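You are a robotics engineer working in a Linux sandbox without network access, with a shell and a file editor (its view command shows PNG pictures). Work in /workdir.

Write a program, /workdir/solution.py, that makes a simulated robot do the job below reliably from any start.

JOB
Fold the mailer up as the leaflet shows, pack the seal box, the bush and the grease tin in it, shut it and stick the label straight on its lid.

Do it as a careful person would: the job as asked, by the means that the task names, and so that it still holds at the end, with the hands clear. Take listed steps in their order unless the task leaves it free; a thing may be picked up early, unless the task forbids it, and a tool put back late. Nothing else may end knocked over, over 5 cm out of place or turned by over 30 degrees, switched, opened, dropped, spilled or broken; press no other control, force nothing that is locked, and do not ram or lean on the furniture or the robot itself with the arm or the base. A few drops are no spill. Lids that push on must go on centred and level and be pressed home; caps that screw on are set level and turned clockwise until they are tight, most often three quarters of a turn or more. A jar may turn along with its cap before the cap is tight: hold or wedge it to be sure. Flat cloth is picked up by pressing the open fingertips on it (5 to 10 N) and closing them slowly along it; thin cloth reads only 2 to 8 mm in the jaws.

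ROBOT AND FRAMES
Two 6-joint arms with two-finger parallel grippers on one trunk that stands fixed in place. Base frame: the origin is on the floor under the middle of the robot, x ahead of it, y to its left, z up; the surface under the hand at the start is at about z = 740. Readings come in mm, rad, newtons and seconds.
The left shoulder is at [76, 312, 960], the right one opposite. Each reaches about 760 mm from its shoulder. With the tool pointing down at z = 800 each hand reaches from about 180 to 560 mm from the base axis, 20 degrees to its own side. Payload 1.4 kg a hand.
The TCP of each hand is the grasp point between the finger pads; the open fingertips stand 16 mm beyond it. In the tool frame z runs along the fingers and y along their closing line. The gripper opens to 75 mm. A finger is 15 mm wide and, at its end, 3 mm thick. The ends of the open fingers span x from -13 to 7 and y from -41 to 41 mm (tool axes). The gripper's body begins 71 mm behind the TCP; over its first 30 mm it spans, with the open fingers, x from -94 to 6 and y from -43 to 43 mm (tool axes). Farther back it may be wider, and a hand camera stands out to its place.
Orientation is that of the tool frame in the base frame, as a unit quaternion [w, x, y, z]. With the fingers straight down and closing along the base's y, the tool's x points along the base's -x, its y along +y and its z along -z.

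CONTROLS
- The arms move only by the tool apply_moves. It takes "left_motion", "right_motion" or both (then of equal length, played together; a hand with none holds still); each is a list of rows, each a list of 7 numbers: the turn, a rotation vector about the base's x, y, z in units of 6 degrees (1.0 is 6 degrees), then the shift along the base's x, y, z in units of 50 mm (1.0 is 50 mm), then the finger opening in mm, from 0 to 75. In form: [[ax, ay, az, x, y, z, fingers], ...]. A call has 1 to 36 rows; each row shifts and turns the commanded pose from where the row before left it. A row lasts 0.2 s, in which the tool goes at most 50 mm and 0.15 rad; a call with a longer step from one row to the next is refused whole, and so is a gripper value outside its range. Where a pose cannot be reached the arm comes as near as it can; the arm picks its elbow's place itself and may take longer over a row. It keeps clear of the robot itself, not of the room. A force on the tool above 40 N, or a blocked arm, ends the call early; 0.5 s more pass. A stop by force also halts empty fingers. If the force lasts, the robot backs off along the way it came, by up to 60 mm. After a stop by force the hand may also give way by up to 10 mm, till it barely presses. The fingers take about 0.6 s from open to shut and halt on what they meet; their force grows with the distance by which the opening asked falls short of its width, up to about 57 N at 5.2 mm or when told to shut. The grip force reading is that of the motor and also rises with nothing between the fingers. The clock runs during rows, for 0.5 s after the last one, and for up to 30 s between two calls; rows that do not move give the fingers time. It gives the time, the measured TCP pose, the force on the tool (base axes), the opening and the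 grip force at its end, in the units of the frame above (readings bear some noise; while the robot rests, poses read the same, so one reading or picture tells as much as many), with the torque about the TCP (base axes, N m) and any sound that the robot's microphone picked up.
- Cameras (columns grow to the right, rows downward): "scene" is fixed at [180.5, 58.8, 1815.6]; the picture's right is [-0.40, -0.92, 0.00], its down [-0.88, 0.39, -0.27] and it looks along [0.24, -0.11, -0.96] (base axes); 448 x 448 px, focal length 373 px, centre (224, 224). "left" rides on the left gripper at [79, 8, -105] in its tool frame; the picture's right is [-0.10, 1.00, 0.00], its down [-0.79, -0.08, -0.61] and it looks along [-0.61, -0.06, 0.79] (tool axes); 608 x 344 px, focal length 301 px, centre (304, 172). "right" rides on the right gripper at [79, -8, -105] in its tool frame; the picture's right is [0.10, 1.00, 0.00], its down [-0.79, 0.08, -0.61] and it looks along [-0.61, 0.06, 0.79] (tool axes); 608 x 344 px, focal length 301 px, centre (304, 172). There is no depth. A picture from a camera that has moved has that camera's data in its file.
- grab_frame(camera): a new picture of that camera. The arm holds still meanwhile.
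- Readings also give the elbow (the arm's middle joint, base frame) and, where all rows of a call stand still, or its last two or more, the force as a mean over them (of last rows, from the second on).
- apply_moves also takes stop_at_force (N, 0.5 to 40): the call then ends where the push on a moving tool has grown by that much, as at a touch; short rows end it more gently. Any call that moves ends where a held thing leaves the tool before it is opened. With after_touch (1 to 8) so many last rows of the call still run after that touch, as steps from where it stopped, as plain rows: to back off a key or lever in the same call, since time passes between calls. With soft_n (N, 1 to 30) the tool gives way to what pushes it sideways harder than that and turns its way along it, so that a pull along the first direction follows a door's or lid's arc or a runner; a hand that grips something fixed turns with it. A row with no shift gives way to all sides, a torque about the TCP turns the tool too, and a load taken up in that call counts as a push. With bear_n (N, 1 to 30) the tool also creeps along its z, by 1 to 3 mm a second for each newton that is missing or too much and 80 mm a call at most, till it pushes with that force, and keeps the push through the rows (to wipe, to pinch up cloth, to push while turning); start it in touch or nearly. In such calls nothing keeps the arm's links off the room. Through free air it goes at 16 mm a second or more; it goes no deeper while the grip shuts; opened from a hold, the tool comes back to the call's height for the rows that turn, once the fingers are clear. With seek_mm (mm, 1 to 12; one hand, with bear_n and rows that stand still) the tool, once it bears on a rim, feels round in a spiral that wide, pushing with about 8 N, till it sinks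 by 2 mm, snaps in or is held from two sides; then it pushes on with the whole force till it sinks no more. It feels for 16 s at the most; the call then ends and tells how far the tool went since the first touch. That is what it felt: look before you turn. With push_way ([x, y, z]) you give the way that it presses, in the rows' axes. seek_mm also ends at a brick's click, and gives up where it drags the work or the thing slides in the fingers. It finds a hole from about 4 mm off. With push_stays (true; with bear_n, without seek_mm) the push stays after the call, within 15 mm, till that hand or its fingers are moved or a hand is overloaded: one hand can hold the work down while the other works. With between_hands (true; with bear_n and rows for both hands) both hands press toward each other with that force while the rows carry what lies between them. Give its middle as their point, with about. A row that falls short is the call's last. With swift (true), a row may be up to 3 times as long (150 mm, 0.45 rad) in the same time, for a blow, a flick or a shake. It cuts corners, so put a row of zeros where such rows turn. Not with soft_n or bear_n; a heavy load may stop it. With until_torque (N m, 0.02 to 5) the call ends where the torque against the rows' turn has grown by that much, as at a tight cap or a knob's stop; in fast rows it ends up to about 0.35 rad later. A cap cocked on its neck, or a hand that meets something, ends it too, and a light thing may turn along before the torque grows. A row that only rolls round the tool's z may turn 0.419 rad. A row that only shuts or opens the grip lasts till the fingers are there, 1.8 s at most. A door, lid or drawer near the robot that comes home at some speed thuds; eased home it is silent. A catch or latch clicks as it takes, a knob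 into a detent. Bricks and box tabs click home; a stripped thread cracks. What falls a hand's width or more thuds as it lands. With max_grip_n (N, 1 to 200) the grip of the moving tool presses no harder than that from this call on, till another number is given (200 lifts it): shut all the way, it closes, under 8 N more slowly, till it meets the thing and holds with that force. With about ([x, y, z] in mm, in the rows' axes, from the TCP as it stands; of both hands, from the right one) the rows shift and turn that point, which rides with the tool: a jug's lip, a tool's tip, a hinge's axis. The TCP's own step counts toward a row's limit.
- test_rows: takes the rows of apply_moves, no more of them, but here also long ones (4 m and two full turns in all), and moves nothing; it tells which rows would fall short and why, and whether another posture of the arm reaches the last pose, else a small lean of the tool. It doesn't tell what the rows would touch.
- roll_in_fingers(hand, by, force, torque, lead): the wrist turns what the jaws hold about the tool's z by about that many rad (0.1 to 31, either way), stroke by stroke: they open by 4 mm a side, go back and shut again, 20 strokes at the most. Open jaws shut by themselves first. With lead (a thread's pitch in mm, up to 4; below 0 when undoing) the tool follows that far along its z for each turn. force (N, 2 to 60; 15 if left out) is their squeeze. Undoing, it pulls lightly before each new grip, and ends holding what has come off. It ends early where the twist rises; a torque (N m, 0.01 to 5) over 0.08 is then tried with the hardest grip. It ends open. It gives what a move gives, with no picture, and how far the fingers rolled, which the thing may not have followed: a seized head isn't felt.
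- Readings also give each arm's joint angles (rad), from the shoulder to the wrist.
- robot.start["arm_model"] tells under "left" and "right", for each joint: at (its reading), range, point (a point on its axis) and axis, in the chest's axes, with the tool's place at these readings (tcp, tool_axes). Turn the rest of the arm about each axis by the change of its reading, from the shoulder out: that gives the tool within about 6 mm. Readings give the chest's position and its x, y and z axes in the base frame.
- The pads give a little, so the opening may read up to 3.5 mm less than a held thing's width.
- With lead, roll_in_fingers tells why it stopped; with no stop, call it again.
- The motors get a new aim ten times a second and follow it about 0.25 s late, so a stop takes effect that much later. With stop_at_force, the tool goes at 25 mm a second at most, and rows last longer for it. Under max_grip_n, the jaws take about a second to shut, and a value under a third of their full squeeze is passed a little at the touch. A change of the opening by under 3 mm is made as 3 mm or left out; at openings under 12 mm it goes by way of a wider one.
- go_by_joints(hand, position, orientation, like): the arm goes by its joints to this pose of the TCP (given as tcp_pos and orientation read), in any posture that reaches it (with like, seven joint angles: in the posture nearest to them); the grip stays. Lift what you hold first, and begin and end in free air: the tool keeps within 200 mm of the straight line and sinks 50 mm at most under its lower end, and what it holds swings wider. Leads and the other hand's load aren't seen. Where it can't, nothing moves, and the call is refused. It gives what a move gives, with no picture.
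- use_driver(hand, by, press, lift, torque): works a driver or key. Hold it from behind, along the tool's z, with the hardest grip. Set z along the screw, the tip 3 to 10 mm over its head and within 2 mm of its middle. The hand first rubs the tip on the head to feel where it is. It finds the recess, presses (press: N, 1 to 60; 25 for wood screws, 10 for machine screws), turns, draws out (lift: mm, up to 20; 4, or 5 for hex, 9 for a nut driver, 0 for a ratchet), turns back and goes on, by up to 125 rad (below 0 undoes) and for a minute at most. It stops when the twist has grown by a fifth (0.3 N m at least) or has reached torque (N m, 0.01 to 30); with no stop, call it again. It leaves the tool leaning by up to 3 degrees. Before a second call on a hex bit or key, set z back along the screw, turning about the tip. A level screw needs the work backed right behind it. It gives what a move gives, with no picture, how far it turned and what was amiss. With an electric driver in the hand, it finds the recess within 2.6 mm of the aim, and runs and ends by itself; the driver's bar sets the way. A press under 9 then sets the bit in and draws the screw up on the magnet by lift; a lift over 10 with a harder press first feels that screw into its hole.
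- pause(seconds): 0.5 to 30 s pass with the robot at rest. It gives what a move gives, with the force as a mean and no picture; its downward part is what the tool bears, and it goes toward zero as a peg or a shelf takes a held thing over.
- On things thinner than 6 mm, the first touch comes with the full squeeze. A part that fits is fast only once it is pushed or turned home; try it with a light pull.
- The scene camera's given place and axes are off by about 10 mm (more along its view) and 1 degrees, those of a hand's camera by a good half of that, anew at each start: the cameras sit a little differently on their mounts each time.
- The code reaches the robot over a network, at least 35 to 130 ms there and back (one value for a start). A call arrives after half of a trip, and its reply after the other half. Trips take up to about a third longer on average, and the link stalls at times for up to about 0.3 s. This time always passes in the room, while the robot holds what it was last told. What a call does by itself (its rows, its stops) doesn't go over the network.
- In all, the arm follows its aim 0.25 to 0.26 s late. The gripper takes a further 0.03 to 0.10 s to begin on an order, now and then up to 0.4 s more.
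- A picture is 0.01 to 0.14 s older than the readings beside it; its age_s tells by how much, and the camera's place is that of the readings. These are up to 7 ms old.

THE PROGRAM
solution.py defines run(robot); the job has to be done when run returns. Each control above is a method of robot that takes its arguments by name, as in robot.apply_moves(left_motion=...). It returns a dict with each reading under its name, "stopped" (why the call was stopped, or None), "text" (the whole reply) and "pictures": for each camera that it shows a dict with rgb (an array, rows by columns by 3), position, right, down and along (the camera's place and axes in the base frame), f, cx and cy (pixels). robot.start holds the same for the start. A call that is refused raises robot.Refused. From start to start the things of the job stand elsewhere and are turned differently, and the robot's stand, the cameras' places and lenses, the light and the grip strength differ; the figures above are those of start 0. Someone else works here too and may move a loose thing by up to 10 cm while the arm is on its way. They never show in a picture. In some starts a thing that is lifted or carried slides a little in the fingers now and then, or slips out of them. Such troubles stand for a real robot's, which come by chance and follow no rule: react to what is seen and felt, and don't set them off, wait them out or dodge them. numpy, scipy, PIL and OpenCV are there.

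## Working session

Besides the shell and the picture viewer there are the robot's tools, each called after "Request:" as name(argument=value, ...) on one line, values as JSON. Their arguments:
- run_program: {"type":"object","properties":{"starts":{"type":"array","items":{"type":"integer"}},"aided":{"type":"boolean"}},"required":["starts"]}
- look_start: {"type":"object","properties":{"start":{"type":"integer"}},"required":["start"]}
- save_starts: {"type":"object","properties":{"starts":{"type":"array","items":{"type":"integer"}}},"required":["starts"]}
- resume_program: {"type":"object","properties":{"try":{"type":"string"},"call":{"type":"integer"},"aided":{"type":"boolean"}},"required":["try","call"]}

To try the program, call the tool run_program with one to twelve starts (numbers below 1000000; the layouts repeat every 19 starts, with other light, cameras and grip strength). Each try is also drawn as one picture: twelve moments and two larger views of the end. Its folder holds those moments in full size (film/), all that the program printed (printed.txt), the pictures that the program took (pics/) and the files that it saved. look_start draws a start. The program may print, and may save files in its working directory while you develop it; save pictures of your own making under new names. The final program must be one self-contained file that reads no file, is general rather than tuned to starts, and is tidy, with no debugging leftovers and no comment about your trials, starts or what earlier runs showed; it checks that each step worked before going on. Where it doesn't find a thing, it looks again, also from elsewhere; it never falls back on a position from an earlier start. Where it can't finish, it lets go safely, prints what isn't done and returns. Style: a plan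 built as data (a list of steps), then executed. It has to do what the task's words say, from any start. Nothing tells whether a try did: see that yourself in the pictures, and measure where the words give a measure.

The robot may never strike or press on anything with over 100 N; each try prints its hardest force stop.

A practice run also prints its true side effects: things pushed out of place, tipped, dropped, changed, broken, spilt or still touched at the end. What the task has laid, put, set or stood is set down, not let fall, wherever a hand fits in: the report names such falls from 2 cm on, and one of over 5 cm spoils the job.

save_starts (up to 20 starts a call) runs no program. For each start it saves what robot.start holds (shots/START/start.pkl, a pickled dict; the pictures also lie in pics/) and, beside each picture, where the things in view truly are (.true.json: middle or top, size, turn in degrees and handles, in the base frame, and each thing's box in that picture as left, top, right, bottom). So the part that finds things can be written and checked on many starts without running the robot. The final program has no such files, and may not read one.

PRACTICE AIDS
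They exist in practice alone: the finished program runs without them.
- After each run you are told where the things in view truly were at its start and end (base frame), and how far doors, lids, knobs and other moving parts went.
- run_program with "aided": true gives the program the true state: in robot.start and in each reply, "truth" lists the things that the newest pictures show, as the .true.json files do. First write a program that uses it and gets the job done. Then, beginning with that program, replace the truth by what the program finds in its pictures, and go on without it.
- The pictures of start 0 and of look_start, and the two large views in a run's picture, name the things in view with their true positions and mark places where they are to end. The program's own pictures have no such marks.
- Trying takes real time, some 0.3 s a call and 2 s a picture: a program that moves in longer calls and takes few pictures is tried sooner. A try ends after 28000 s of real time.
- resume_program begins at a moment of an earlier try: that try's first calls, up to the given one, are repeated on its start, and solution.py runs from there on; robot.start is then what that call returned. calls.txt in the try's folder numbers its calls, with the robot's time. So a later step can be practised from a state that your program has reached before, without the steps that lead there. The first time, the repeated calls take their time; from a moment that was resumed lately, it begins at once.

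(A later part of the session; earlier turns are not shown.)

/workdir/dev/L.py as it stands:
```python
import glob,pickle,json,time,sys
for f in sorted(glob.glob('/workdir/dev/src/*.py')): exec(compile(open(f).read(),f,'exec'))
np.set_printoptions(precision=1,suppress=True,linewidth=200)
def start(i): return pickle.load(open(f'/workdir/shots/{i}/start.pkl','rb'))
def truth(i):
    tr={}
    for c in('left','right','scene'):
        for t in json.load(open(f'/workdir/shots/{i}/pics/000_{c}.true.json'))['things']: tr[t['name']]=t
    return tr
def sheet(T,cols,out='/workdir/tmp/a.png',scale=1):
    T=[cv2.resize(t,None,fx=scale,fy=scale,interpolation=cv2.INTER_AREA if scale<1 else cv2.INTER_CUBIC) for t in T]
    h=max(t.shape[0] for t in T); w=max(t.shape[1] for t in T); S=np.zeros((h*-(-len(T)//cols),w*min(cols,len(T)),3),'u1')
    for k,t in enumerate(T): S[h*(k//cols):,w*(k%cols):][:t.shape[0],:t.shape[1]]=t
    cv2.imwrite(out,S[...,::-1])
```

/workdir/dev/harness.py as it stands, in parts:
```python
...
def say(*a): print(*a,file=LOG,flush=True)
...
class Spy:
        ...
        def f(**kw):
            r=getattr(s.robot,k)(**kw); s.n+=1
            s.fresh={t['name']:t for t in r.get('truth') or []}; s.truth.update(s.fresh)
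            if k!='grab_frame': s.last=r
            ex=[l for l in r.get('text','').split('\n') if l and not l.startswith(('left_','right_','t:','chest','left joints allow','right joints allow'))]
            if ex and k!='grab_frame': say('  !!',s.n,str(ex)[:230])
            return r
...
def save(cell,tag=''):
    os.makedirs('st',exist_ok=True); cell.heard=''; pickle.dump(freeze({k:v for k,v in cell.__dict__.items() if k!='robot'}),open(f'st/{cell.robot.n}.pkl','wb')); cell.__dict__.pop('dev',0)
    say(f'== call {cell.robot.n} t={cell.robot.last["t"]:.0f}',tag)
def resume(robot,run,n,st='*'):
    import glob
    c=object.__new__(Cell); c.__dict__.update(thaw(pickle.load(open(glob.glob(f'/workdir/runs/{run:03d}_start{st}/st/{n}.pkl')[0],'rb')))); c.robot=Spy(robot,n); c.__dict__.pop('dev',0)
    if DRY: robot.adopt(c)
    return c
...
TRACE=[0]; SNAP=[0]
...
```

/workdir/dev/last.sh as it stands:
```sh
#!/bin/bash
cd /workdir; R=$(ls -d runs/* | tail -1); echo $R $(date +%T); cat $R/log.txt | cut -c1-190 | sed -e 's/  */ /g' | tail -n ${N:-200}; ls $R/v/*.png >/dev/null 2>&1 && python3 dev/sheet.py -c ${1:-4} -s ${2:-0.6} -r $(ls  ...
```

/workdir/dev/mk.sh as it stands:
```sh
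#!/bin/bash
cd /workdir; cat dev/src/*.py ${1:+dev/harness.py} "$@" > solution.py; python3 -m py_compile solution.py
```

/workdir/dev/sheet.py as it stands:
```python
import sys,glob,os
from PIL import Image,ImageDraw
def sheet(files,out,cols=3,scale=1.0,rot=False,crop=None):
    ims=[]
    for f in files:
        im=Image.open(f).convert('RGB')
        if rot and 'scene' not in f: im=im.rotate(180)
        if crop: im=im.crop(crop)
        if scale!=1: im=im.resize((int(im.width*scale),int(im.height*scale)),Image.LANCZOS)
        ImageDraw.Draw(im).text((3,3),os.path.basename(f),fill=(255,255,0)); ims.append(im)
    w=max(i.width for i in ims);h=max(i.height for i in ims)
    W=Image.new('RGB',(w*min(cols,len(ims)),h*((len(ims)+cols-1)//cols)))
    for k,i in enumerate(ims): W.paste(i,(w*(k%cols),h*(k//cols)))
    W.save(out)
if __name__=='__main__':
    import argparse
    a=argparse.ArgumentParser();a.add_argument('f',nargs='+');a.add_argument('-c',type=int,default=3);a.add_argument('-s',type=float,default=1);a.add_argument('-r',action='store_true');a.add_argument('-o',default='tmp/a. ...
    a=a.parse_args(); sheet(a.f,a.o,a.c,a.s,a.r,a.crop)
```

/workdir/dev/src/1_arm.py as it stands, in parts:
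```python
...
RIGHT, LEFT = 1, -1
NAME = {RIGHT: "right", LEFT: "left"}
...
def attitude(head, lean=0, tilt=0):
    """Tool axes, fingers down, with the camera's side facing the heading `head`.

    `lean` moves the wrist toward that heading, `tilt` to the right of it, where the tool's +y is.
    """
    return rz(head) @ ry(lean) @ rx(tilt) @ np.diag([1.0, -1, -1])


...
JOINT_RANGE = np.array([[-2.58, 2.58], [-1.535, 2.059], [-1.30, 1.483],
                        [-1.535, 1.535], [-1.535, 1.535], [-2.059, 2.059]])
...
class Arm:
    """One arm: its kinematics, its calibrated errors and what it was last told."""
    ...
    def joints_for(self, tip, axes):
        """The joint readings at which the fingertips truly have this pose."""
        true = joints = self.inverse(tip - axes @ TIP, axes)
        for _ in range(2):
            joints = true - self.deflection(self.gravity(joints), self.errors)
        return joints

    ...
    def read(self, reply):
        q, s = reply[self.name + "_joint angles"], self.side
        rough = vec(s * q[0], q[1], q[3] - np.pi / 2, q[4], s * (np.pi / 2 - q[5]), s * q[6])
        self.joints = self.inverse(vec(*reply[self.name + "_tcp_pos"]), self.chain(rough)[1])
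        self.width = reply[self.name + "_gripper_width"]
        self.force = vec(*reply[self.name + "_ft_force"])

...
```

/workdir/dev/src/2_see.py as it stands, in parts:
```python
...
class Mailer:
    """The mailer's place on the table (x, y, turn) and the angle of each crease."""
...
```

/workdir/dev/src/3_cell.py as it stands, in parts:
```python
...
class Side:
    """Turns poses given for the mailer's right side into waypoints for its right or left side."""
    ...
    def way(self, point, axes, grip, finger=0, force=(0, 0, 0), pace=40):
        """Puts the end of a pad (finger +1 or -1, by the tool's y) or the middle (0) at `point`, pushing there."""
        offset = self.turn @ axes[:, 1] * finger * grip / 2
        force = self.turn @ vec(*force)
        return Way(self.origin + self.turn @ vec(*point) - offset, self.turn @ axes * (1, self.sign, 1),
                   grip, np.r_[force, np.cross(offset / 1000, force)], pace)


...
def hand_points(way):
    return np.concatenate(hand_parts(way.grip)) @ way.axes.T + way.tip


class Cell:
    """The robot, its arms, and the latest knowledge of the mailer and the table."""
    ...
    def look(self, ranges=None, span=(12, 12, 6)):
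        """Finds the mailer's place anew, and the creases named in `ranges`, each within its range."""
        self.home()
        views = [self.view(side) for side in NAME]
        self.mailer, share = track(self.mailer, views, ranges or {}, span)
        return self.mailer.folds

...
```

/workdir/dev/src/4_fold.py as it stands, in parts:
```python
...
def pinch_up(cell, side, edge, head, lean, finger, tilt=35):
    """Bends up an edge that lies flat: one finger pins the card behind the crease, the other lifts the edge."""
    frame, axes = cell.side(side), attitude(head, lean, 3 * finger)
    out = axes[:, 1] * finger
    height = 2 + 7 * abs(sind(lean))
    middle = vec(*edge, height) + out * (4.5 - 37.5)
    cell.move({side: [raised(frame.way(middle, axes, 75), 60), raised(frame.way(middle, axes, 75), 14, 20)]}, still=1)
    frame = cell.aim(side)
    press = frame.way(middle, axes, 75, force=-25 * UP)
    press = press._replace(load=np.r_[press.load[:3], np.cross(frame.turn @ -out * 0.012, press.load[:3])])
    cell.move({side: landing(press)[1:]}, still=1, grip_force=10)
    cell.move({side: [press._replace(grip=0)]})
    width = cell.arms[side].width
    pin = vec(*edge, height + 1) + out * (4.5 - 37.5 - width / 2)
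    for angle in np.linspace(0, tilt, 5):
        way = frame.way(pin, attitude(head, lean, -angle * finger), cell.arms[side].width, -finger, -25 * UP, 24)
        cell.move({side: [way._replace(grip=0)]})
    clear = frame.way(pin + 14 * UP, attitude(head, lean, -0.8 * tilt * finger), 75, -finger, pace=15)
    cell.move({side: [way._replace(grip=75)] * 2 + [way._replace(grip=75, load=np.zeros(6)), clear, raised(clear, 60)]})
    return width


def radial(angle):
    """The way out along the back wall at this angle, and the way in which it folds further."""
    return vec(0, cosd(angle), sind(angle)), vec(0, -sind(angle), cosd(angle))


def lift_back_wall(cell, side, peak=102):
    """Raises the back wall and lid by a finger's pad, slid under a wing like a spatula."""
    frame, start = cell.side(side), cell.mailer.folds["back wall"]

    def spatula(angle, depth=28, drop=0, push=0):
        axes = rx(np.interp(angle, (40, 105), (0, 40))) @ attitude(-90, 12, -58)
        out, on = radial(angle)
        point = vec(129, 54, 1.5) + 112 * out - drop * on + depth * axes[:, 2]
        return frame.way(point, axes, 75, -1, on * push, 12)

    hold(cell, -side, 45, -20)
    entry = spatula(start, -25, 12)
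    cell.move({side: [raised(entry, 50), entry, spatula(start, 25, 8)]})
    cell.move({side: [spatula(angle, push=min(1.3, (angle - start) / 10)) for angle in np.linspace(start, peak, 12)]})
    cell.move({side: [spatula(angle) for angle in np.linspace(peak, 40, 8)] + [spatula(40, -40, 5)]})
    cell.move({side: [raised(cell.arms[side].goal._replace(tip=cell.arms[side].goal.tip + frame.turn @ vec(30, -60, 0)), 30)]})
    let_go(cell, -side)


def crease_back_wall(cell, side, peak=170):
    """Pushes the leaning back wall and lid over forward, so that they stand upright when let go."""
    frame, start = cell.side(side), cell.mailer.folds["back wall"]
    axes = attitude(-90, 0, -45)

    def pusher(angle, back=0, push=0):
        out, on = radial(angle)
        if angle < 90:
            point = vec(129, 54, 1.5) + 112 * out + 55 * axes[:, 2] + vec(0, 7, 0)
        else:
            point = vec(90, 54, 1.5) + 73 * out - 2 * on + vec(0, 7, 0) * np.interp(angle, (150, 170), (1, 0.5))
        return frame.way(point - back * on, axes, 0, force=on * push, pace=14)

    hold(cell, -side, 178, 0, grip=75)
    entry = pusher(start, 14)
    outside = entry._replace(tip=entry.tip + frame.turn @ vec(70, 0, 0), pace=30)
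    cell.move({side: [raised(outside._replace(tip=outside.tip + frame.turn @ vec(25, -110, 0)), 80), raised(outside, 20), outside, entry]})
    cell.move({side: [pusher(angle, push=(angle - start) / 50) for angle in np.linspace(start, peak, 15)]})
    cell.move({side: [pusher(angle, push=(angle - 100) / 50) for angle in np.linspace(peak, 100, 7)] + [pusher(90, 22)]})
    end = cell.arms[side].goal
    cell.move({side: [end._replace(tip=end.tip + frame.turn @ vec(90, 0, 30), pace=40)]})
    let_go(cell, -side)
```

```bash
cd /workdir; dev/last.sh 3 0.6 15
```

```text
runs/032_start5 22:20:21
 46 r err [-0.4 -1.5 -2.4] rot [-0. -0.3 0.1] F [-1.9 1.2 10.4] w 69.0 {}
 47 r err [ 5.7 -1.8 -0.9] rot [ 0.1 -1.5 0.3] F [0.7 5.3 9.8] w 68.6 {}
 48 r err [ 7.3 -0.9 -1.1] rot [ 0.4 -1.7 -0.2] F [-1.3 1.1 10.4] w 69.0 {}
 53 pose [390. -28.8 -92. ] -truth [-7. -0.8 -0. ] {}
== call 53 t=88 slid
 aim r [ 2.7 0.4 -2.3] 0.4
 56 r err [ 1.9 -3.2 -9.2] rot [ 0.1 -2. 0.2] F [-2.1 -4.1 27.9] w 72.5 {}
 58 r err [ 2.1 -0.3 -8.6] rot [ 0.2 -1.9 0.8] F [-1. 0.8 28.6] w 66.7 {}
 60 r err [ 1.8 -0.3 -8.7] rot [-0.1 -1.1 0.5] F [-1.6 2.5 27.7] w 66.3 {'rbe': 2, 'bw': 3}
 62 r err [ 1.7 -1.4 -8.1] rot [-0.7 -0.8 0.3] F [-2.9 2.6 28.9] w 65.9 {'rbe': 11, 'bw': 11}
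 64 r err [ 2. -8.6 -10. ] rot [-1.1 -1.6 0.2] F [-2.3 0. 26.6] w 51.5 {'rbe': 2, 'bw': 2}
 66 r err [ 3.8 -14.7 -15.3] rot [-2.1 -1.3 0.2] F [-4.2 -5.1 28.6] w 24.6 {'rbe': 2, 'bw': 2}
 68 r err [ 2.9 -12.2 -15.1] rot [-1.5 -0.8 0.1] F [-2.9 -0.9 24.1] w 0.0 {'rbe': 2, 'bw': 2}
w 66.7
 74 pose [391.5 -28.5 -92.7] -truth [-7.5 -0.5 0.3] {}
== call 74 t=115 pinched
```

```bash
cd /workdir; python3 - <<'E'
exec(open('dev/L.py').read())
T=[]
for n in(55,57,59,61,63,65):
    im=cv2.imread(glob.glob(f'runs/032_start5/v/{n:03d}_*.png')[0])[::-1,::-1,::-1]; T.append(im[110:290,110:500].copy())
sheet(T,2,scale=1.5)
E
```

```text
(no output)
```

View /workdir/tmp/a.png

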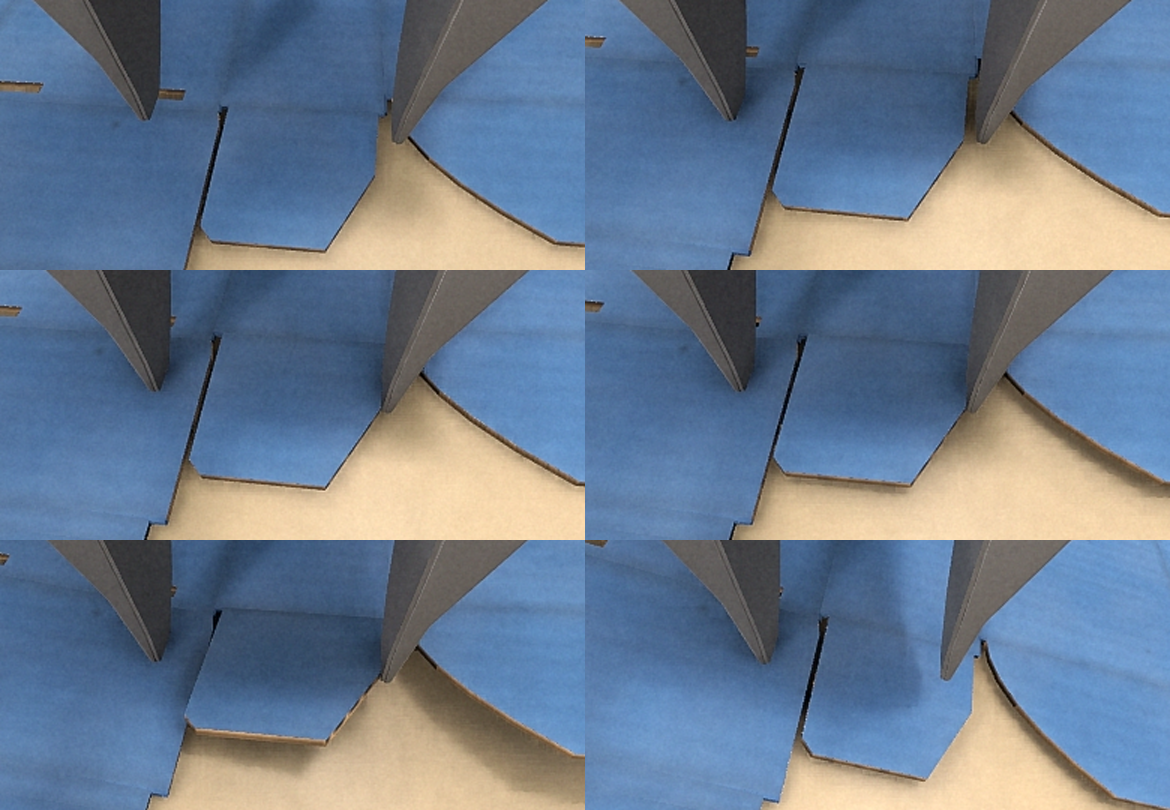

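```bash
cd /workdir; python3 - <<'E'
p='dev/src/4_fold.py'; s=open(p).read()
s=s.replace("attitude(head, lean, 3 * finger)","attitude(head, lean, 2.5 * finger)").replace("-out * 0.012","-out * 0.018").replace("(4.5 - 37.5","(3.5 - 37.5")
s=s.replace("    for angle in np.linspace(0, tilt, 5):","    for angle in np.linspace(0, tilt, 5)[1:]:")
open(p,'w').write(s)
E
cat > dev/x2.py <<'E'
Cell.look=both_look
@guard
def run(robot):
    c=resume(robot,32,53,5); TRACE[0]=3
    say('w',pinch_up(c,RIGHT,(96,110.3),0,-2,-1)); SNAP[0]=0; f=c.look({'back wall':(0,30)}); save(c,'pinched')
    if f['back wall']<8: return
    lift_back_wall(c,LEFT); f=c.look({'back wall':(10,70)}); save(c,'lifted')
    if f['back wall']<35: return
    crease_back_wall(c,LEFT); c.look({'back wall':(40,110)}); save(c,'creased')
E
dev/mk.sh dev/x2.py; python3 dev/fake.py 5 2>&1 | tail -1
```

```text
Trouble: the left hand cannot reach there
```

Request:
resume_program(try="032_start5", call=53, aided=true)

```text
start 5: the program ran to its end; ended at 148 s after 29 calls; force stops 0; side effects: pk mailer right inner is still touched; picture: runs/033_start5/film.png
truly, at the start (base frame, mm): mailer middle [440.0, -51.0, 741.0], turned -91.0 degrees; seal box middle [476.0, 268.0, 748.0], turned -32.0 degrees; mailer inside top [444.0, -51.0, 743.0], turned -91.0 degrees; bush middle [608.0, 206.0, 749.0], turned 171.0 degrees; grease tin middle [608.0, 294.0, 749.0], turned -75.0 degrees; label middle [626.0, -426.0, 815.0], turned -94.0 degrees; mailer front wall middle [357.0, -50.0, 741.0], turned to 0.0 degrees (shut 90.0, open 0.0); mailer right front ear middle [357.0, -161.0, 741.0], turned to -0.0 degrees (shut 90.0, open 0.0); mailer left front ear middle [359.0, 61.0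, 741.0], turned to -0.0 degrees (shut 90.0, open 0.0); mailer right outer wall middle [439.0, -171.0, 741.0], turned to -0.0 degrees (shut 90.0, open 0.0); mailer right wall top middle [438.0, -204.0, 741.0], turned to 0.0 degrees (shut 90.0, open 0.0); mailer left outer wall middle [441.0, 70.0, 741.0], turned to -0.0 degrees (shut 90.0, open 0.0); mailer right inner wall middle [438.0, -236.0, 741.0], turned to 0.0 degrees (shut 90.0, open 0.0); mailer left wall top middle [442.0, 103.0, 741.0], turned to 0.0 degrees (shut 90.0, open 0.0); mailer back wall middle [524.0, -51.0, 741.0], turned to -0.0 degrees (shut 90.0, open 0.0); mailer right back ear middle [521.0, -163.0, 741.0], turned to 0.0 degrees (shut 90.0, open 0.0)
truly, at the end (base frame, mm): mailer middle [398.0, -28.0, 742.0], turned -92.0 degrees; seal box middle [476.0, 268.0, 748.0], turned -32.0 degrees; mailer inside top [402.0, -29.0, 743.0], turned -92.0 degrees; bush middle [608.0, 206.0, 749.0], turned 171.0 degrees; grease tin middle [608.0, 294.0, 749.0], turned -75.0 degrees; label middle [626.0, -426.0, 815.0], turned -94.0 degrees; mailer right inner wall middle [393.0, -214.0, 741.0], turned to 0.1 degrees (shut 90.0, open 0.0); mailer right wall top middle [394.0, -182.0, 741.0], turned to -0.1 degrees (shut 90.0, open 0.0); mailer right outer wall middle [395.0, -149.0, 741.0], turned to -0.0 degrees (shut 90.0, open 0.0); mailer right back ear middle [471.0, -142.0, 758.0], turned to 1.2 degrees (shut 90.0, open 0.0); mailer right front ear middle [313.0, -137.0, 742.0], turned to 0.3 degrees (shut 90.0, open 0.0); mailer right lid wing middle [539.0, -134.0, 808.0], turned to 0.0 degrees (shut 90.0, open 0.0); mailer back wall middle [476.0, -31.0, 759.0], turned to 36.0 degrees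 (shut 90.0, open 0.0); mailer front wall middle [315.0, -26.0, 742.0], turned to 0.0 degrees (shut 90.0, open 0.0); mailer left front ear middle [320.0, 85.0, 742.0], turned to 0.1 degrees (shut 90.0, open 0.0); mailer lid middle [542.0, -33.0, 808.0], turned to 0.8 degrees (shut 90.0, open 0.0)
truly, parts that move: mailer front wall turns from 90 (shut) to 0 (open) degrees: 0 at the start, 0 to 0 on the way, 0 at the end; mailer right front ear turns from 90 (shut) to 0 (open) degrees: -0 at the start, -0 to 0.4 on the way, 0.3 at the end; mailer left front ear turns from 90 (shut) to 0 (open) degrees: -0 at the start, -0 to 0.1 on the way, 0.1 at the end; mailer right outer wall turns from 90 (shut) to 0 (open) degrees: -0 at the start, -0 to 0.1 on the way, -0 at the end; mailer right wall top turns from 90 (shut) to 0 (open) degrees: 0 at the start, -0.1 to 0 on the way, -0.1 at the end; mailer left outer wall turns from 90 (shut) to 0 (open) degrees: -0 at the start, -0 to -0 on the way, 0 at the end; mailer right inner wall turns from 90 (shut) to 0 (open) degrees: 0 at the start, 0 to 0.1 on the way, 0.1 at the end; mailer left wall top turns from 90 (shut) to 0 (open) degrees: 0 at the start, 0 to 0 on the way, -0 at the end
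```

```bash
cd /workdir; dev/last.sh 3 0.6 9
```

```text
runs/033_start5 22:23:45
 aim r [ 0.5 -0.4 -1.8] 0.5
 56 r err [ 2.3 -2.7 -8.6] rot [ 0.1 -2. 0.3] F [-0.7 -3. 28.5] w 72.5 {}
 57 r err [ 2.6 -2.1 -8.3] rot [ 0.1 -2. 0.5] F [-1.6 -0.1 28.5] w 69.4 {}
 58 r err [ 2.7 -3.6 -8.9] rot [-1. -0.5 -0.1] F [-2.6 2.8 28.6] w 69.0 {'rbe': 2, 'bw': 13}
 59 r err [ 2.9 -5.1 -8.9] rot [-1.1 -0.9 -0.5] F [-1.9 1.1 28.7] w 67.9 {'rbe': 3, 'bw': 24}
 60 r err [ 5. -8.1 -11.3] rot [-1.2 -1.1 -0.9] F [-1.9 -0.6 27.8] w 66.7 {'rbe': 3, 'bw': 36}
 61 r err [ 5.5 -8.8 -12.2] rot [-1. -1.2 -1. ] F [-1.5 -0.2 24.9] w 64.0 {'rbe': 3, 'bw': 46}
w 69.4
 66 pose [390. -29.2 -91.8] -truth [-8. -0.2 0.2] {'bw': (11, 12)}
== call 66 t=113 pinched
 67 r err [ 4.6 -5.5 -4.5] rot [-0.5 -0.9 -0. ] F [-0.4 0.4 18.3] w 60.8 {'bw': 12}
 69 l err [ 0.4 -1.7 0.7] rot [-0.8 -0.2 -0.1] F [-0.4 4.7 -0.6] w 74.9 {'llw': 6, 'bw': 26}
 70 l err [ 0.8 0.8 -3.6] rot [0. 0.5 0.2] F [-0.6 6.5 -1.4] w 74.9 {'llw': 15, 'l': 4, 'bw': 44}
 71 l err [-0.6 1.6 -2.8] rot [0.6 0.7 0.1] F [-1. 4.7 -1.6] w 74.9 {'llw': 24, 'bw': 63, 'l': 5}
 72 l err [-3. 7.1 1.2] rot [1.4 0.7 1.3] F [-0.6 3.8 0.6] w 74.9 {'llw': 32, 'bw': 83, 'l': 3}
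 73 l err [-4.8 3.3 -2.2] rot [0.3 1.1 1. ] F [-0.6 -2.2 -1.4] w 74.9 {'llw': 29, 'bw': 68, 'l': 3}
 74 l err [-0.6 -0.3 -2.5] rot [0.1 0.4 0.4] F [-0.6 -3.4 -0.8] w 74.9 {'llw': 20, 'l': 2, 'bw': 49}
 75 l err [ 1.6 -2.3 -0.9] rot [-0.4 -0.2 -0.2] F [ 0.3 2.4 -0.3] w 74.9 {'llw': 13, 'bw': 36}
 81 pose [391.2 -28.7 -91.7] -truth [-6.8 -0.7 0.3] {'bw': (37, 36), 'llw': (11, 13)}
== call 81 t=142 lifted
 82 r err [ 2. -1.7 -3.8] rot [-0.2 -0.8 0.3] F [ 0.5 -0.8 18.7] w 72.5 {'bw': 36}
 File "solution.py", line 645, in move raise Trouble(f"the {NAME[side]} hand cannot reach there") <run_path>.Trouble: the left hand cannot reach there 
```

```bash
cd /workdir; cat > dev/rc.py <<'E'
exec(open('/workdir/dev/L.py').read())
S0=start(5); ARM={s:Arm(s,S0) for s in NAME}
def marg(point,axes,X=380,Y=0,side=RIGHT,grip=0,finger=0):
    w=Side(Mailer((X,Y,-90)),side).way(point,axes,grip,finger); q=ARM[side].joints_for(w.tip,w.axes); m=np.minimum(q-JOINT_RANGE[:,0],JOINT_RANGE[:,1]-q); P=hand_points(w)
    return f'{m.min():.2f}/{m.argmin()}'+('S' if np.maximum(P[:,0]-150,np.maximum(P[:,2]-893,840-P[:,2])).min()<15 else '')
E
python3 - <<'E'
exec(open('/workdir/dev/rc.py').read())
for head in(-90,-70,-45,-20,0):
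  for lean,tilt in((0,-45),(0,-30),(10,-45),(-10,-45),(20,-30),(30,-20),(40,0),(40,20),(40,-20)):
    A=attitude(head,lean,tilt); print(head,lean,tilt,A[:,2].round(2).tolist(),[marg(p,A,X,Y) for X,Y in((390,30),(360,0)) for p in((150,150,40),(90,145,40),(90,60,75),(90,-15,15))])
E
```

```text
-90 0 -45 [-0.71, -0.0, -0.71] ['0.46/2', '0.51/2', '0.78/4', '0.79/4', '0.63/3', '0.76/4', '0.77/4', '0.77/4']
-90 0 -30 [-0.5, -0.0, -0.87] ['0.33/2', '0.24/2', '0.78/3', '1.05/4', '0.58/3', '0.64/3', '0.86/3', '1.00/2']
-90 10 -45 [-0.71, 0.12, -0.7] ['0.77/4', '0.81/4', '0.82/4', '0.85/4', '0.75/4', '0.79/4', '0.80/4', '0.77/2']
-90 -10 -45 [-0.71, -0.12, -0.7] ['-0.05/2', '-0.05/2', '0.71/3', '0.74/4', '0.25/3', '0.43/3', '0.73/4', '0.73/4']
-90 20 -30 [-0.5, 0.3, -0.81] ['1.08/4', '1.10/2', '1.17/4', '0.83/2', '1.06/4', '1.12/4', '1.04/2', '0.65/2']
-90 30 -20 [-0.34, 0.47, -0.81] ['1.32/1', '1.28/1', '1.10/2', '0.74/2', '1.20/2', '1.26/2', '0.91/2', '0.55/2']
-90 40 0 [-0.0, 0.64, -0.77] ['1.27/4', '1.19/4', '1.12/2', '0.82/2', '1.09/2', '1.20/4', '0.92/2', '0.63/2']
-90 40 20 [0.34, 0.6, -0.72] ['0.88/4', '0.84/4', '0.80/4', '0.78/4', '0.89/4', '0.85/4', '0.80/4', '0.77/4']
-90 40 -20 [-0.34, 0.6, -0.72] ['1.18/2', '1.27/2', '0.91/2', '0.59/2', '1.00/2', '1.06/2', '0.73/2', '0.41/2']
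-70 0 -45 [-0.66, -0.24, -0.71] ['-0.05/3', '-0.05/2', '0.38/3', '0.75/4', '-0.10/3', '-0.05/2', '0.48/3', '0.75/4']
-70 0 -30 [-0.47, -0.17, -0.87] ['-0.05/2', '-0.05/2', '0.41/3', '0.87/3', '-0.05/2', '-0.05/2', '0.53/3', '0.96/3']
-70 10 -45 [-0.71, -0.13, -0.7] ['-0.05/2', '-0.05/2', '0.69/3', '0.74/4', '0.26/3', '0.43/3', '0.73/4', '0.74/4']
-70 -10 -45 [-0.62, -0.36, -0.7] ['-0.18/3', '-0.10/3', '-0.08/3', '0.60/3', '-0.22/3', '-0.13/3', '0.20/3', '0.68/3']
-70 20 -30 [-0.57, 0.11, -0.81] ['0.77/3', '0.74/2', '1.01/4', '1.02/2', '0.86/3', '0.94/3', '0.99/4', '0.84/2']
-70 30 -20 [-0.48, 0.32, -0.81] ['1.12/4', '1.15/2', '1.20/2', '0.81/2', '1.10/4', '1.17/4', '1.01/2', '0.64/2']
-70 40 0 [-0.22, 0.6, -0.77] ['1.25/2', '1.32/1', '1.02/2', '0.71/2', '1.05/2', '1.15/2', '0.83/2', '0.52/2']
-70 40 20 [0.11, 0.68, -0.72] ['1.09/4', '1.02/4', '0.95/4', '0.88/4', '1.11/4', '1.03/4', '0.96/4', '0.73/2']
-70 40 -20 [-0.53, 0.45, -0.72] ['1.10/4', '1.19/4', '0.99/2', '0.64/2', '1.07/4', '1.16/4', '0.81/2', '0.46/2']
-45 0 -45 [-0.5, -0.5, -0.71] ['-0.33/3', '-0.27/3', '-0.31/3', '0.23/3', '-0.36/3', '-0.30/3', '-0.34/3', '0.37/3']
-45 0 -30 [-0.35, -0.35, -0.87] ['-0.17/3', '-0.12/3', '-0.17/3', '0.48/3', '-0.19/3', '-0.14/3', '0.11/3', '0.60/3']
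-45 10 -45 [-0.59, -0.41, -0.7] ['-0.25/3', '-0.17/3', '-0.21/3', '0.48/3', '-0.29/3', '-0.21/3', '0.07/3', '0.57/3']
-45 -10 -45 [-0.41, -0.59, -0.7] ['-0.42/3', '-0.37/3', '-0.40/3', '-0.08/3', '-0.43/3', '-0.38/3', '-0.42/3', '0.16/3']
-45 20 -30 [-0.56, -0.14, -0.81] ['-0.05/2', '-0.05/2', '0.57/3', '0.92/4', '0.28/3', '0.35/3', '0.66/3', '0.92/4']
-45 30 -20 [-0.57, 0.09, -0.81] ['0.78/3', '0.78/2', '1.01/4', '1.01/2', '0.86/3', '0.94/3', '1.00/4', '0.82/2']
-45 40 0 [-0.45, 0.45, -0.77] ['1.22/4', '1.30/4', '1.03/2', '0.68/2', '1.13/2', '1.19/2', '0.84/2', '0.50/2']
-45 40 20 [-0.19, 0.67, -0.72] ['1.17/2', '1.30/2', '0.98/2', '0.69/2', '0.97/2', '1.08/2', '0.78/2', '0.51/2']
-45 40 -20 [-0.67, 0.19, -0.72] ['0.85/4', '0.91/4', '0.94/4', '0.82/2', '0.83/4', '0.89/4', '0.91/4', '0.65/2']
-20 0 -45 [-0.24, -0.66, -0.71] ['-0.50/3', '-0.46/3', '-0.50/3', '-0.37/3', '-0.51/3', '-0.48/3', '-0.52/3', '-0.07/3']
-20 0 -30 [-0.17, -0.47, -0.87] ['-0.30/3', '-0.27/3', '-0.32/3', '0.13/3', '-0.32/3', '-0.29/3', '-0.34/3', '0.31/3']
-20 10 -45 [-0.36, -0.62, -0.7] ['-0.47/3', '-0.42/3', '-0.46/3', '-0.16/3', '-0.48/3', '-0.44/3', '-0.48/3', '0.09/3']
-20 -10 -45 [-0.13, -0.71, -0.7] ['-0.54/3', '-0.52/3', '-0.55/3', '-0.43/3', '-0.55/3', '-0.52/3', '-0.57/3', '-0.31/3']
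-20 20 -30 [-0.45, -0.37, -0.81] ['-0.19/3', '-0.13/3', '-0.08/3', '0.55/3', '-0.22/3', '-0.16/3', '0.19/3', '0.65/3']
-20 30 -20 [-0.56, -0.16, -0.81] ['-0.05/2', '-0.05/2', '0.58/3', '0.92/4', '0.32/3', '0.39/3', '0.66/3', '0.92/4']
-20 40 0 [-0.6, 0.22, -0.77] ['0.96/4', '1.02/4', '1.05/4', '0.78/2', '0.94/4', '1.00/4', '0.99/2', '0.61/2']
-20 40 20 [-0.45, 0.53, -0.72] ['1.17/2', '1.26/2', '0.91/2', '0.59/2', '0.98/2', '1.05/2', '0.72/2', '0.41/2']
-20 40 -20 [-0.68, -0.11, -0.72] ['0.34/3', '0.41/2', '0.78/4', '0.79/4', '0.47/3', '0.60/3', '0.77/4', '0.78/4']
0 0 -45 [0.0, -0.71, -0.71] ['-0.57/3', '-0.55/3', '-0.59/3', '-0.47/3', '-0.57/3', '-0.56/3', '-0.60/3', '-0.38/3']
0 0 -30 [0.0, -0.5, -0.87] ['-0.37/3', '-0.35/3', '-0.40/3', '-0.10/3', '-0.38/3', '-0.36/3', '-0.42/3', '0.16/3']
0 10 -45 [-0.12, -0.71, -0.7] ['-0.56/3', '-0.54/3', '-0.58/3', '-0.45/3', '-0.57/3', '-0.54/3', '-0.59/3', '-0.20/3']
0 -10 -45 [0.12, -0.71, -0.7] ['-0.59/3', '-0.58/3', '-0.62/3', '-0.51/3', '-0.59/3', '-0.58/3', '-0.63/3', '-0.51/3']
0 20 -30 [-0.3, -0.5, -0.81] ['-0.34/3', '-0.30/3', '-0.34/3', '0.22/3', '-0.36/3', '-0.31/3', '-0.19/3', '0.37/3']
0 30 -20 [-0.47, -0.34, -0.81] ['-0.18/3', '-0.11/3', '0.15/3', '0.66/3', '-0.21/3', '-0.14/3', '0.30/3', '0.74/3']
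0 40 0 [-0.64, 0.0, -0.77] ['0.72/3', '0.80/3', '0.89/4', '0.92/4', '0.68/5', '0.84/5', '0.88/4', '0.78/2']
0 40 20 [-0.6, 0.34, -0.72] ['1.00/4', '1.08/4', '0.97/2', '0.62/2', '0.97/5', '1.06/4', '0.79/2', '0.44/2']
0 40 -20 [-0.6, -0.34, -0.72] ['-0.19/3', '-0.10/3', '0.24/3', '0.73/5', '-0.23/3', '-0.14/3', '0.35/3', '0.67/5']
```

```bash
cd /workdir; python3 - <<'E'
p='dev/src/4_fold.py'; s=open(p).read()
s=s.replace("def lift_back_wall(cell, side, peak=102)","def lift_back_wall(cell, side, peak=116)").replace("np.interp(angle, (40, 105), (0, 40))","np.interp(angle, (40, 116), (0, 45))").replace("push=min(1.3, (angle - start) / 10)","push=min(2, (angle - start) / 15)")
s=s.replace("np.linspace(peak, 40, 8)] + [spatula(40, -40, 5)]","np.linspace(peak, 50, 8)] + [spatula(50, -40, 5)]")
s=s.replace('''    axes = attitude(-90, 0, -45)

    def pusher(angle, back=0, push=0):
        out, on = radial(angle)
''','''
    def pusher(angle, back=0, push=0):
        axes = attitude(-90, np.interp(angle, (45, 80), (8, 0)), -45)
        out, on = radial(angle)
''')
open(p,'w').write(s)
E
cat > dev/x2.py <<'E'
Cell.look=both_look
@guard
def run(robot):
    c=resume(robot,33,66,5); TRACE[0]=3
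    lift_back_wall(c,LEFT); f=c.look({'back wall':(30,70)}); save(c,'lifted')
    if f['back wall']<35: return
    crease_back_wall(c,LEFT); c.look({'back wall':(40,110)}); save(c,'creased')
E
dev/mk.sh dev/x2.py; python3 dev/fake.py 5 2>&1 | cut -c1-220 | grep -v "err \[" | grep -v ==
```

```text
-- 5
   lift_back_wall:877/run:1009 {'l finger llw': (-2, '2/23')}
   crease_back_wall:899/run:1011 {'l finger llw': (-2, '20/20')}
   crease_back_wall:900/run:1011 {'l finger llw': (-8, '3/19')}
dry ok
```

Request:
resume_program(try="033_start5", call=66, aided=true)

```text
start 5: the program ran to its end; ended at 144 s after 15 calls; force stops 0; side effects: none; picture: runs/034_start5/film.png
truly, at the start (base frame, mm): mailer middle [440.0, -51.0, 741.0], turned -91.0 degrees; seal box middle [476.0, 268.0, 748.0], turned -32.0 degrees; mailer inside top [444.0, -51.0, 743.0], turned -91.0 degrees; bush middle [608.0, 206.0, 749.0], turned 171.0 degrees; grease tin middle [608.0, 294.0, 749.0], turned -75.0 degrees; label middle [626.0, -426.0, 815.0], turned -94.0 degrees; mailer front wall middle [357.0, -50.0, 741.0], turned to 0.0 degrees (shut 90.0, open 0.0); mailer right front ear middle [357.0, -161.0, 741.0], turned to -0.0 degrees (shut 90.0, open 0.0); mailer left front ear middle [359.0, 61.0, 741.0], turned to -0.0 degrees (shut 90.0, open 0.0); mailer right outer wall middle [439.0, -171.0, 741.0], turned to -0.0 degrees (shut 90.0, open 0.0); mailer right wall top middle [438.0, -204.0, 741.0], turned to 0.0 degrees (shut 90.0, open 0.0); mailer left outer wall middle [441.0, 70.0, 741.0], turned to -0.0 degrees (shut 90.0, open 0.0); mailer right inner wall middle [438.0, -236.0, 741.0], turned to 0.0 degrees (shut 90.0, open 0.0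); mailer left wall top middle [442.0, 103.0, 741.0], turned to 0.0 degrees (shut 90.0, open 0.0); mailer back wall middle [524.0, -51.0, 741.0], turned to -0.0 degrees (shut 90.0, open 0.0); mailer right back ear middle [521.0, -163.0, 741.0], turned to 0.0 degrees (shut 90.0, open 0.0)
truly, at the end (base frame, mm): mailer middle [398.0, -28.0, 742.0], turned -92.0 degrees; seal box middle [476.0, 268.0, 748.0], turned -32.0 degrees; mailer inside top [402.0, -29.0, 743.0], turned -92.0 degrees; bush middle [608.0, 206.0, 749.0], turned 171.0 degrees; grease tin middle [608.0, 294.0, 749.0], turned -75.0 degrees; label middle [626.0, -426.0, 815.0], turned -94.0 degrees; mailer left front ear middle [320.0, 85.0, 742.0], turned to 0.1 degrees (shut 90.0, open 0.0); mailer right front ear middle [313.0, -137.0, 742.0], turned to 0.3 degrees (shut 90.0, open 0.0); mailer left wall top middle [403.0, 125.0, 742.0], turned to -0.0 degrees (shut 90.0, open 0.0); mailer right wall top middle [394.0, -182.0, 742.0], turned to 0.0 degrees (shut 90.0, open 0.0); mailer left outer wall middle [402.0, 92.0, 742.0], turned to 0.0 degrees (shut 90.0, open 0.0); mailer left inner wall middle [404.0, 157.0, 742.0], turned to -0.0 degrees (shut 90.0, open 0.0); mailer right inner wall middle [393.0, -214.0, 742.0], turned to 0.0 degrees (shut 90.0, open 0.0); mailer right outer wall middle [395.0, -149.0, 742.0], turned to 0.0 degrees (shut 90.0, open 0.0); mailer front wall middle [315.0, -26.0, 742.0], turned to 0.0 degrees (shut 90.0, open 0.0); mailer left back ear middle [480.0, 80.0, 756.0], turned to 0.0 degrees (shut 90.0, open 0.0)
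truly, parts that move: mailer front wall turns from 90 (shut) to 0 (open) degrees: 0 at the start, 0 to 0 on the way, 0 at the end; mailer right front ear turns from 90 (shut) to 0 (open) degrees: -0 at the start, -0 to 0.4 on the way, 0.3 at the end; mailer left front ear turns from 90 (shut) to 0 (open) degrees: -0 at the start, -0 to 0.1 on the way, 0.1 at the end; mailer right outer wall turns from 90 (shut) to 0 (open) degrees: -0 at the start, -0 to 0.1 on the way, 0 at the end; mailer right wall top turns from 90 (shut) to 0 (open) degrees: 0 at the start, 0 to 0 on the way, 0 at the end; mailer left outer wall turns from 90 (shut) to 0 (open) degrees: -0 at the start, -0 to -0 on the way, 0 at the end; mailer right inner wall turns from 90 (shut) to 0 (open) degrees: 0 at the start, 0 to 0 on the way, 0 at the end; mailer left wall top turns from 90 (shut) to 0 (open) degrees: 0 at the start, 0 to 0 on the way, -0 at the end
```

```bash
cd /workdir; dev/last.sh 3 0.6 6
```

```text
runs/034_start5 22:26:28
 67 r err [ 4.7 -5.7 -4.5] rot [-0.5 -0.9 -0. ] F [-0.6 0.2 18.6] w 60.8 {'bw': 12}
 69 l err [ 0.5 -1.4 -1.2] rot [-1. 0.1 -0.1] F [-0. 4.1 -1.3] w 74.9 {'llw': 7, 'bw': 27}
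 70 l err [ 2.3 -0.7 -2.3] rot [-0.4 0.3 -0.1] F [-0.5 5.5 -1.7] w 74.9 {'llw': 22, 'l': 5, 'bw': 48}
 71 l err [ 0.2 -2. -2.5] rot [-0.4 0.3 -0.3] F [-0.4 3.6 0.5] w 74.9 {'llw': 23, 'bw': 77, 'l': 6}
 72 l err [ -0.4 -14.4 -13.2] rot [-3.9 1. -0.5] F [-0.2 0.8 0.1] w 74.9 {'bw': 31}
 73 l err [ 0.7 -2.4 -0.7] rot [-0.1 -0. -0.3] F [-0.1 -1.5 0.7] w 74.9 {'bw': 31}
 74 l err [ 1.8 -2.9 -1.2] rot [-0.1 0.2 -0.1] F [ 0.2 -1.7 0.4] w 74.9 {'llw': 19, 'bw': 31}
 75 l err [ 1.9 -2.2 -1.7] rot [-0.1 -0.1 -0.4] F [ 1. -1.1 -0.3] w 74.9 {'llw': 19, 'bw': 31}
 81 pose [391.2 -28.8 -91.8] -truth [-6.8 -0.8 0.2] {'bw': (31, 31), 'llw': (17, 19)}
== call 81 t=142 lifted
```

View /workdir/tmp/a.png

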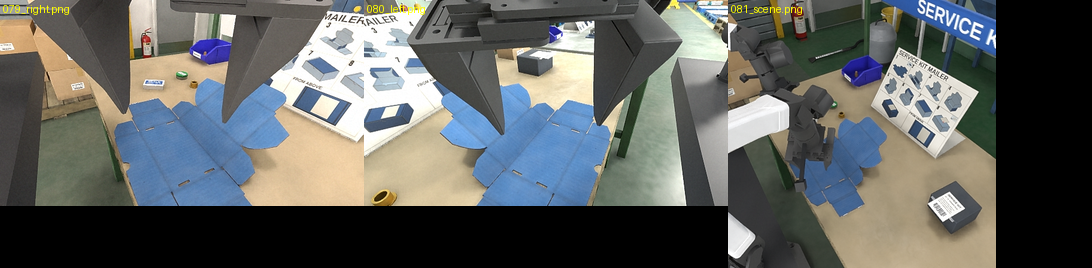

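```bash
cd /workdir; python3 - <<'E'
p='dev/src/4_fold.py'; s=open(p).read()
s=s.replace("[spatula(angle, push=min(2, (angle - start) / 15)) for angle in np.linspace(start, peak, 12)]","[spatula(angle, min(66, 28 + 1.5 * (angle - start)), push=min(1.5, (angle - start) / 15))\n                      for angle in np.linspace(start, peak, 12)]")
s=s.replace("[spatula(angle) for angle in np.linspace(peak, 50, 8)] + [spatula(50, -40, 5)]","[spatula(angle, 66) for angle in np.linspace(peak, 45, 8)] + [spatula(45, -30, 12)]")
open(p,'w').write(s)
E
dev/mk.sh dev/x2.py; python3 dev/fake.py 5 2>&1 | cut -c1-220 | grep -v "err \[" | grep -v ==
```

```text
-- 5
   lift_back_wall:877/run:1010 {'l finger llw': (-3, '2/23')}
   crease_back_wall:900/run:1012 {'l finger llw': (-2, '20/20')}
   crease_back_wall:901/run:1012 {'l finger llw': (-8, '3/19')}
dry ok
```

Request:
resume_program(try="033_start5", call=66, aided=true)

```text
start 5: the program ran to its end; ended at 172 s after 29 calls; force stops 0; side effects: none; picture: runs/035_start5/film.png
truly, at the start (base frame, mm): mailer middle [440.0, -51.0, 741.0], turned -91.0 degrees; seal box middle [476.0, 268.0, 748.0], turned -32.0 degrees; mailer inside top [444.0, -51.0, 743.0], turned -91.0 degrees; bush middle [608.0, 206.0, 749.0], turned 171.0 degrees; grease tin middle [608.0, 294.0, 749.0], turned -75.0 degrees; label middle [626.0, -426.0, 815.0], turned -94.0 degrees; mailer front wall middle [357.0, -50.0, 741.0], turned to 0.0 degrees (shut 90.0, open 0.0); mailer right front ear middle [357.0, -161.0, 741.0], turned to -0.0 degrees (shut 90.0, open 0.0); mailer left front ear middle [359.0, 61.0, 741.0], turned to -0.0 degrees (shut 90.0, open 0.0); mailer right outer wall middle [439.0, -171.0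, 741.0], turned to -0.0 degrees (shut 90.0, open 0.0); mailer right wall top middle [438.0, -204.0, 741.0], turned to 0.0 degrees (shut 90.0, open 0.0); mailer left outer wall middle [441.0, 70.0, 741.0], turned to -0.0 degrees (shut 90.0, open 0.0); mailer right inner wall middle [438.0, -236.0, 741.0], turned to 0.0 degrees (shut 90.0, open 0.0); mailer left wall top middle [442.0, 103.0, 741.0], turned to 0.0 degrees (shut 90.0, open 0.0); mailer back wall middle [524.0, -51.0, 741.0], turned to -0.0 degrees (shut 90.0, open 0.0); mailer right back ear middle [521.0, -163.0, 741.0], turned to 0.0 degrees (shut 90.0, open 0.0)
truly, at the end (base frame, mm): mailer middle [392.0, -27.0, 742.0], turned -89.0 degrees; seal box middle [476.0, 268.0, 748.0], turned -32.0 degrees; mailer inside top [396.0, -27.0, 743.0], turned -89.0 degrees; bush middle [608.0, 206.0, 749.0], turned 171.0 degrees; grease tin middle [608.0, 294.0, 749.0], turned -75.0 degrees; label middle [626.0, -426.0, 815.0], turned -94.0 degrees; mailer right front ear middle [313.0, -139.0, 742.0], turned to 1.3 degrees (shut 90.0, open 0.0); mailer left front ear middle [308.0, 83.0, 742.0], turned to 0.0 degrees (shut 90.0, open 0.0); mailer left wall top middle [389.0, 127.0, 742.0], turned to 0.5 degrees (shut 90.0, open 0.0); mailer right wall top middle [396.0, -180.0, 742.0], turned to -0.1 degrees (shut 90.0, open 0.0); mailer left inner wall middle [388.0, 159.0, 743.0], turned to 0.5 degrees (shut 90.0, open 0.0); mailer left outer wall middle [390.0, 94.0, 742.0], turned to 0.9 degrees (shut 90.0, open 0.0); mailer right inner wall middle [396.0, -212.0, 742.0], turned to 0.2 degrees (shut 90.0, open 0.0); mailer right outer wall middle [395.0, -147.0, 742.0], turned to -0.1 degrees (shut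 90.0, open 0.0); mailer left back ear middle [465.0, 86.0, 760.0], turned to 0.0 degrees (shut 90.0, open 0.0); mailer right back ear middle [470.0, -136.0, 760.0], turned to 1.2 degrees (shut 90.0, open 0.0)
truly, parts that move: mailer front wall turns from 90 (shut) to 0 (open) degrees: 0 at the start, 0 to 0 on the way, 0 at the end; mailer right front ear turns from 90 (shut) to 0 (open) degrees: -0 at the start, -0 to 1.7 on the way, 1.3 at the end; mailer left front ear turns from 90 (shut) to 0 (open) degrees: -0 at the start, -0 to 0.1 on the way, 0 at the end; mailer right outer wall turns from 90 (shut) to 0 (open) degrees: -0 at the start, -0.1 to 2.1 on the way, -0.1 at the end; mailer right wall top turns from 90 (shut) to 0 (open) degrees: 0 at the start, -0.1 to 0.7 on the way, -0.1 at the end; mailer left outer wall turns from 90 (shut) to 0 (open) degrees: -0 at the start, -0 to 0.9 on the way, 0.9 at the end; mailer right inner wall turns from 90 (shut) to 0 (open) degrees: 0 at the start, 0 to 0.4 on the way, 0.2 at the end; mailer left wall top turns from 90 (shut) to 0 (open) degrees: 0 at the start, 0 to 0.5 on the way, 0.5 at the end
```

```bash
cd /workdir; dev/last.sh 3 0.6 3
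```

```text
runs/035_start5 22:28:22
 67 r err [ 1.8 -4.9 -3.9] rot [-0.4 -0.5 0.2] F [ 1.6 -0.9 21.2] w 60.8 {'bw': 12}
 69 l err [-5. 1.1 -2.4] rot [-0.6 0.3 0.6] F [-0.5 2.6 -0.7] w 74.9 {'llw': 6, 'bw': 24}
 70 l err [-2.7 3.4 -3.3] rot [0.6 0.7 0.3] F [-1.4 6. -1.8] w 74.9 {'llw': 27, 'l': 4, 'bw': 41}
 71 l err [-4.3 6.2 -0.7] rot [1.3 0.7 0.9] F [-0.5 4.1 -0.4] w 74.9 {'llw': 26, 'l': 5, 'bw': 70}
 72 l err [-8.9 19.7 6.4] rot [3.7 0.9 3.6] F [-1.4 3.5 0.9] w 74.9 {'llw': 28, 'l': -3, 'bw': 88, 'tf': -3}
 73 l err [-6.9 4.9 -3.5] rot [0.5 1.2 1.5] F [-1.5 -2.1 0.3] w 74.9 {'llw': 24, 'l': 2, 'bw': 76}
 74 l err [-0.4 -0.7 -2.8] rot [-0. 0.4 0.1] F [-0.4 -2.3 -0.7] w 74.9 {'llw': 18, 'l': 2, 'bw': 54}
 75 l err [ 2.3 -0.7 -1.9] rot [-0.6 -0.2 -0.4] F [ 0.2 -1.6 -0.8] w 74.9 {'llw': 12, 'bw': 39}
 81 pose [387.5 -27.3 -89.2] -truth [-6.5 -0.3 -0.2] {'bw': (39, 39), 'llw': (11, 12)}
== call 81 t=143 lifted
 82 r err [ 2.5 -1.6 -4. ] rot [-0. -0.9 0.1] F [ 1.2 0.8 19.4] w 72.5 {'bw': 39}
 84 l err [-0.1 -0.6 -1.7] rot [-0.2 -0.2 0. ] F [-0.8 2.2 -1.1] w 0.0 {'llw': 16, 'bw': 56}
 85 l err [-0.1 1.3 -0.1] rot [ 0.6 -0. -0. ] F [-0.3 3.8 -0.7] w 0.0 {'llw': 22, 'row': 2, 'rfe': 2, 'l': 3}
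 86 l err [-4.5 5.3 -5.6] rot [1.3 1. 0.8] F [-2.5 4.1 -0.4] w 0.0 {'llw': 26}
 87 l err [ -4.1 -10.7 -10.6] rot [-2.1 1.8 0. ] F [0.1 0.4 0. ] w 0.0 {}
 88 l err [ -5.5 -8. -10.5] rot [-1.5 2. 0.1] F [-0.1 0.5 1.9] w 0.0 {}
 95 pose [385.3 -26.4 -88.6] -truth [-6.7 0.6 0.4] {'bw': (40, 40), 'llw': (12, 12)}
== call 95 t=170 creased
```

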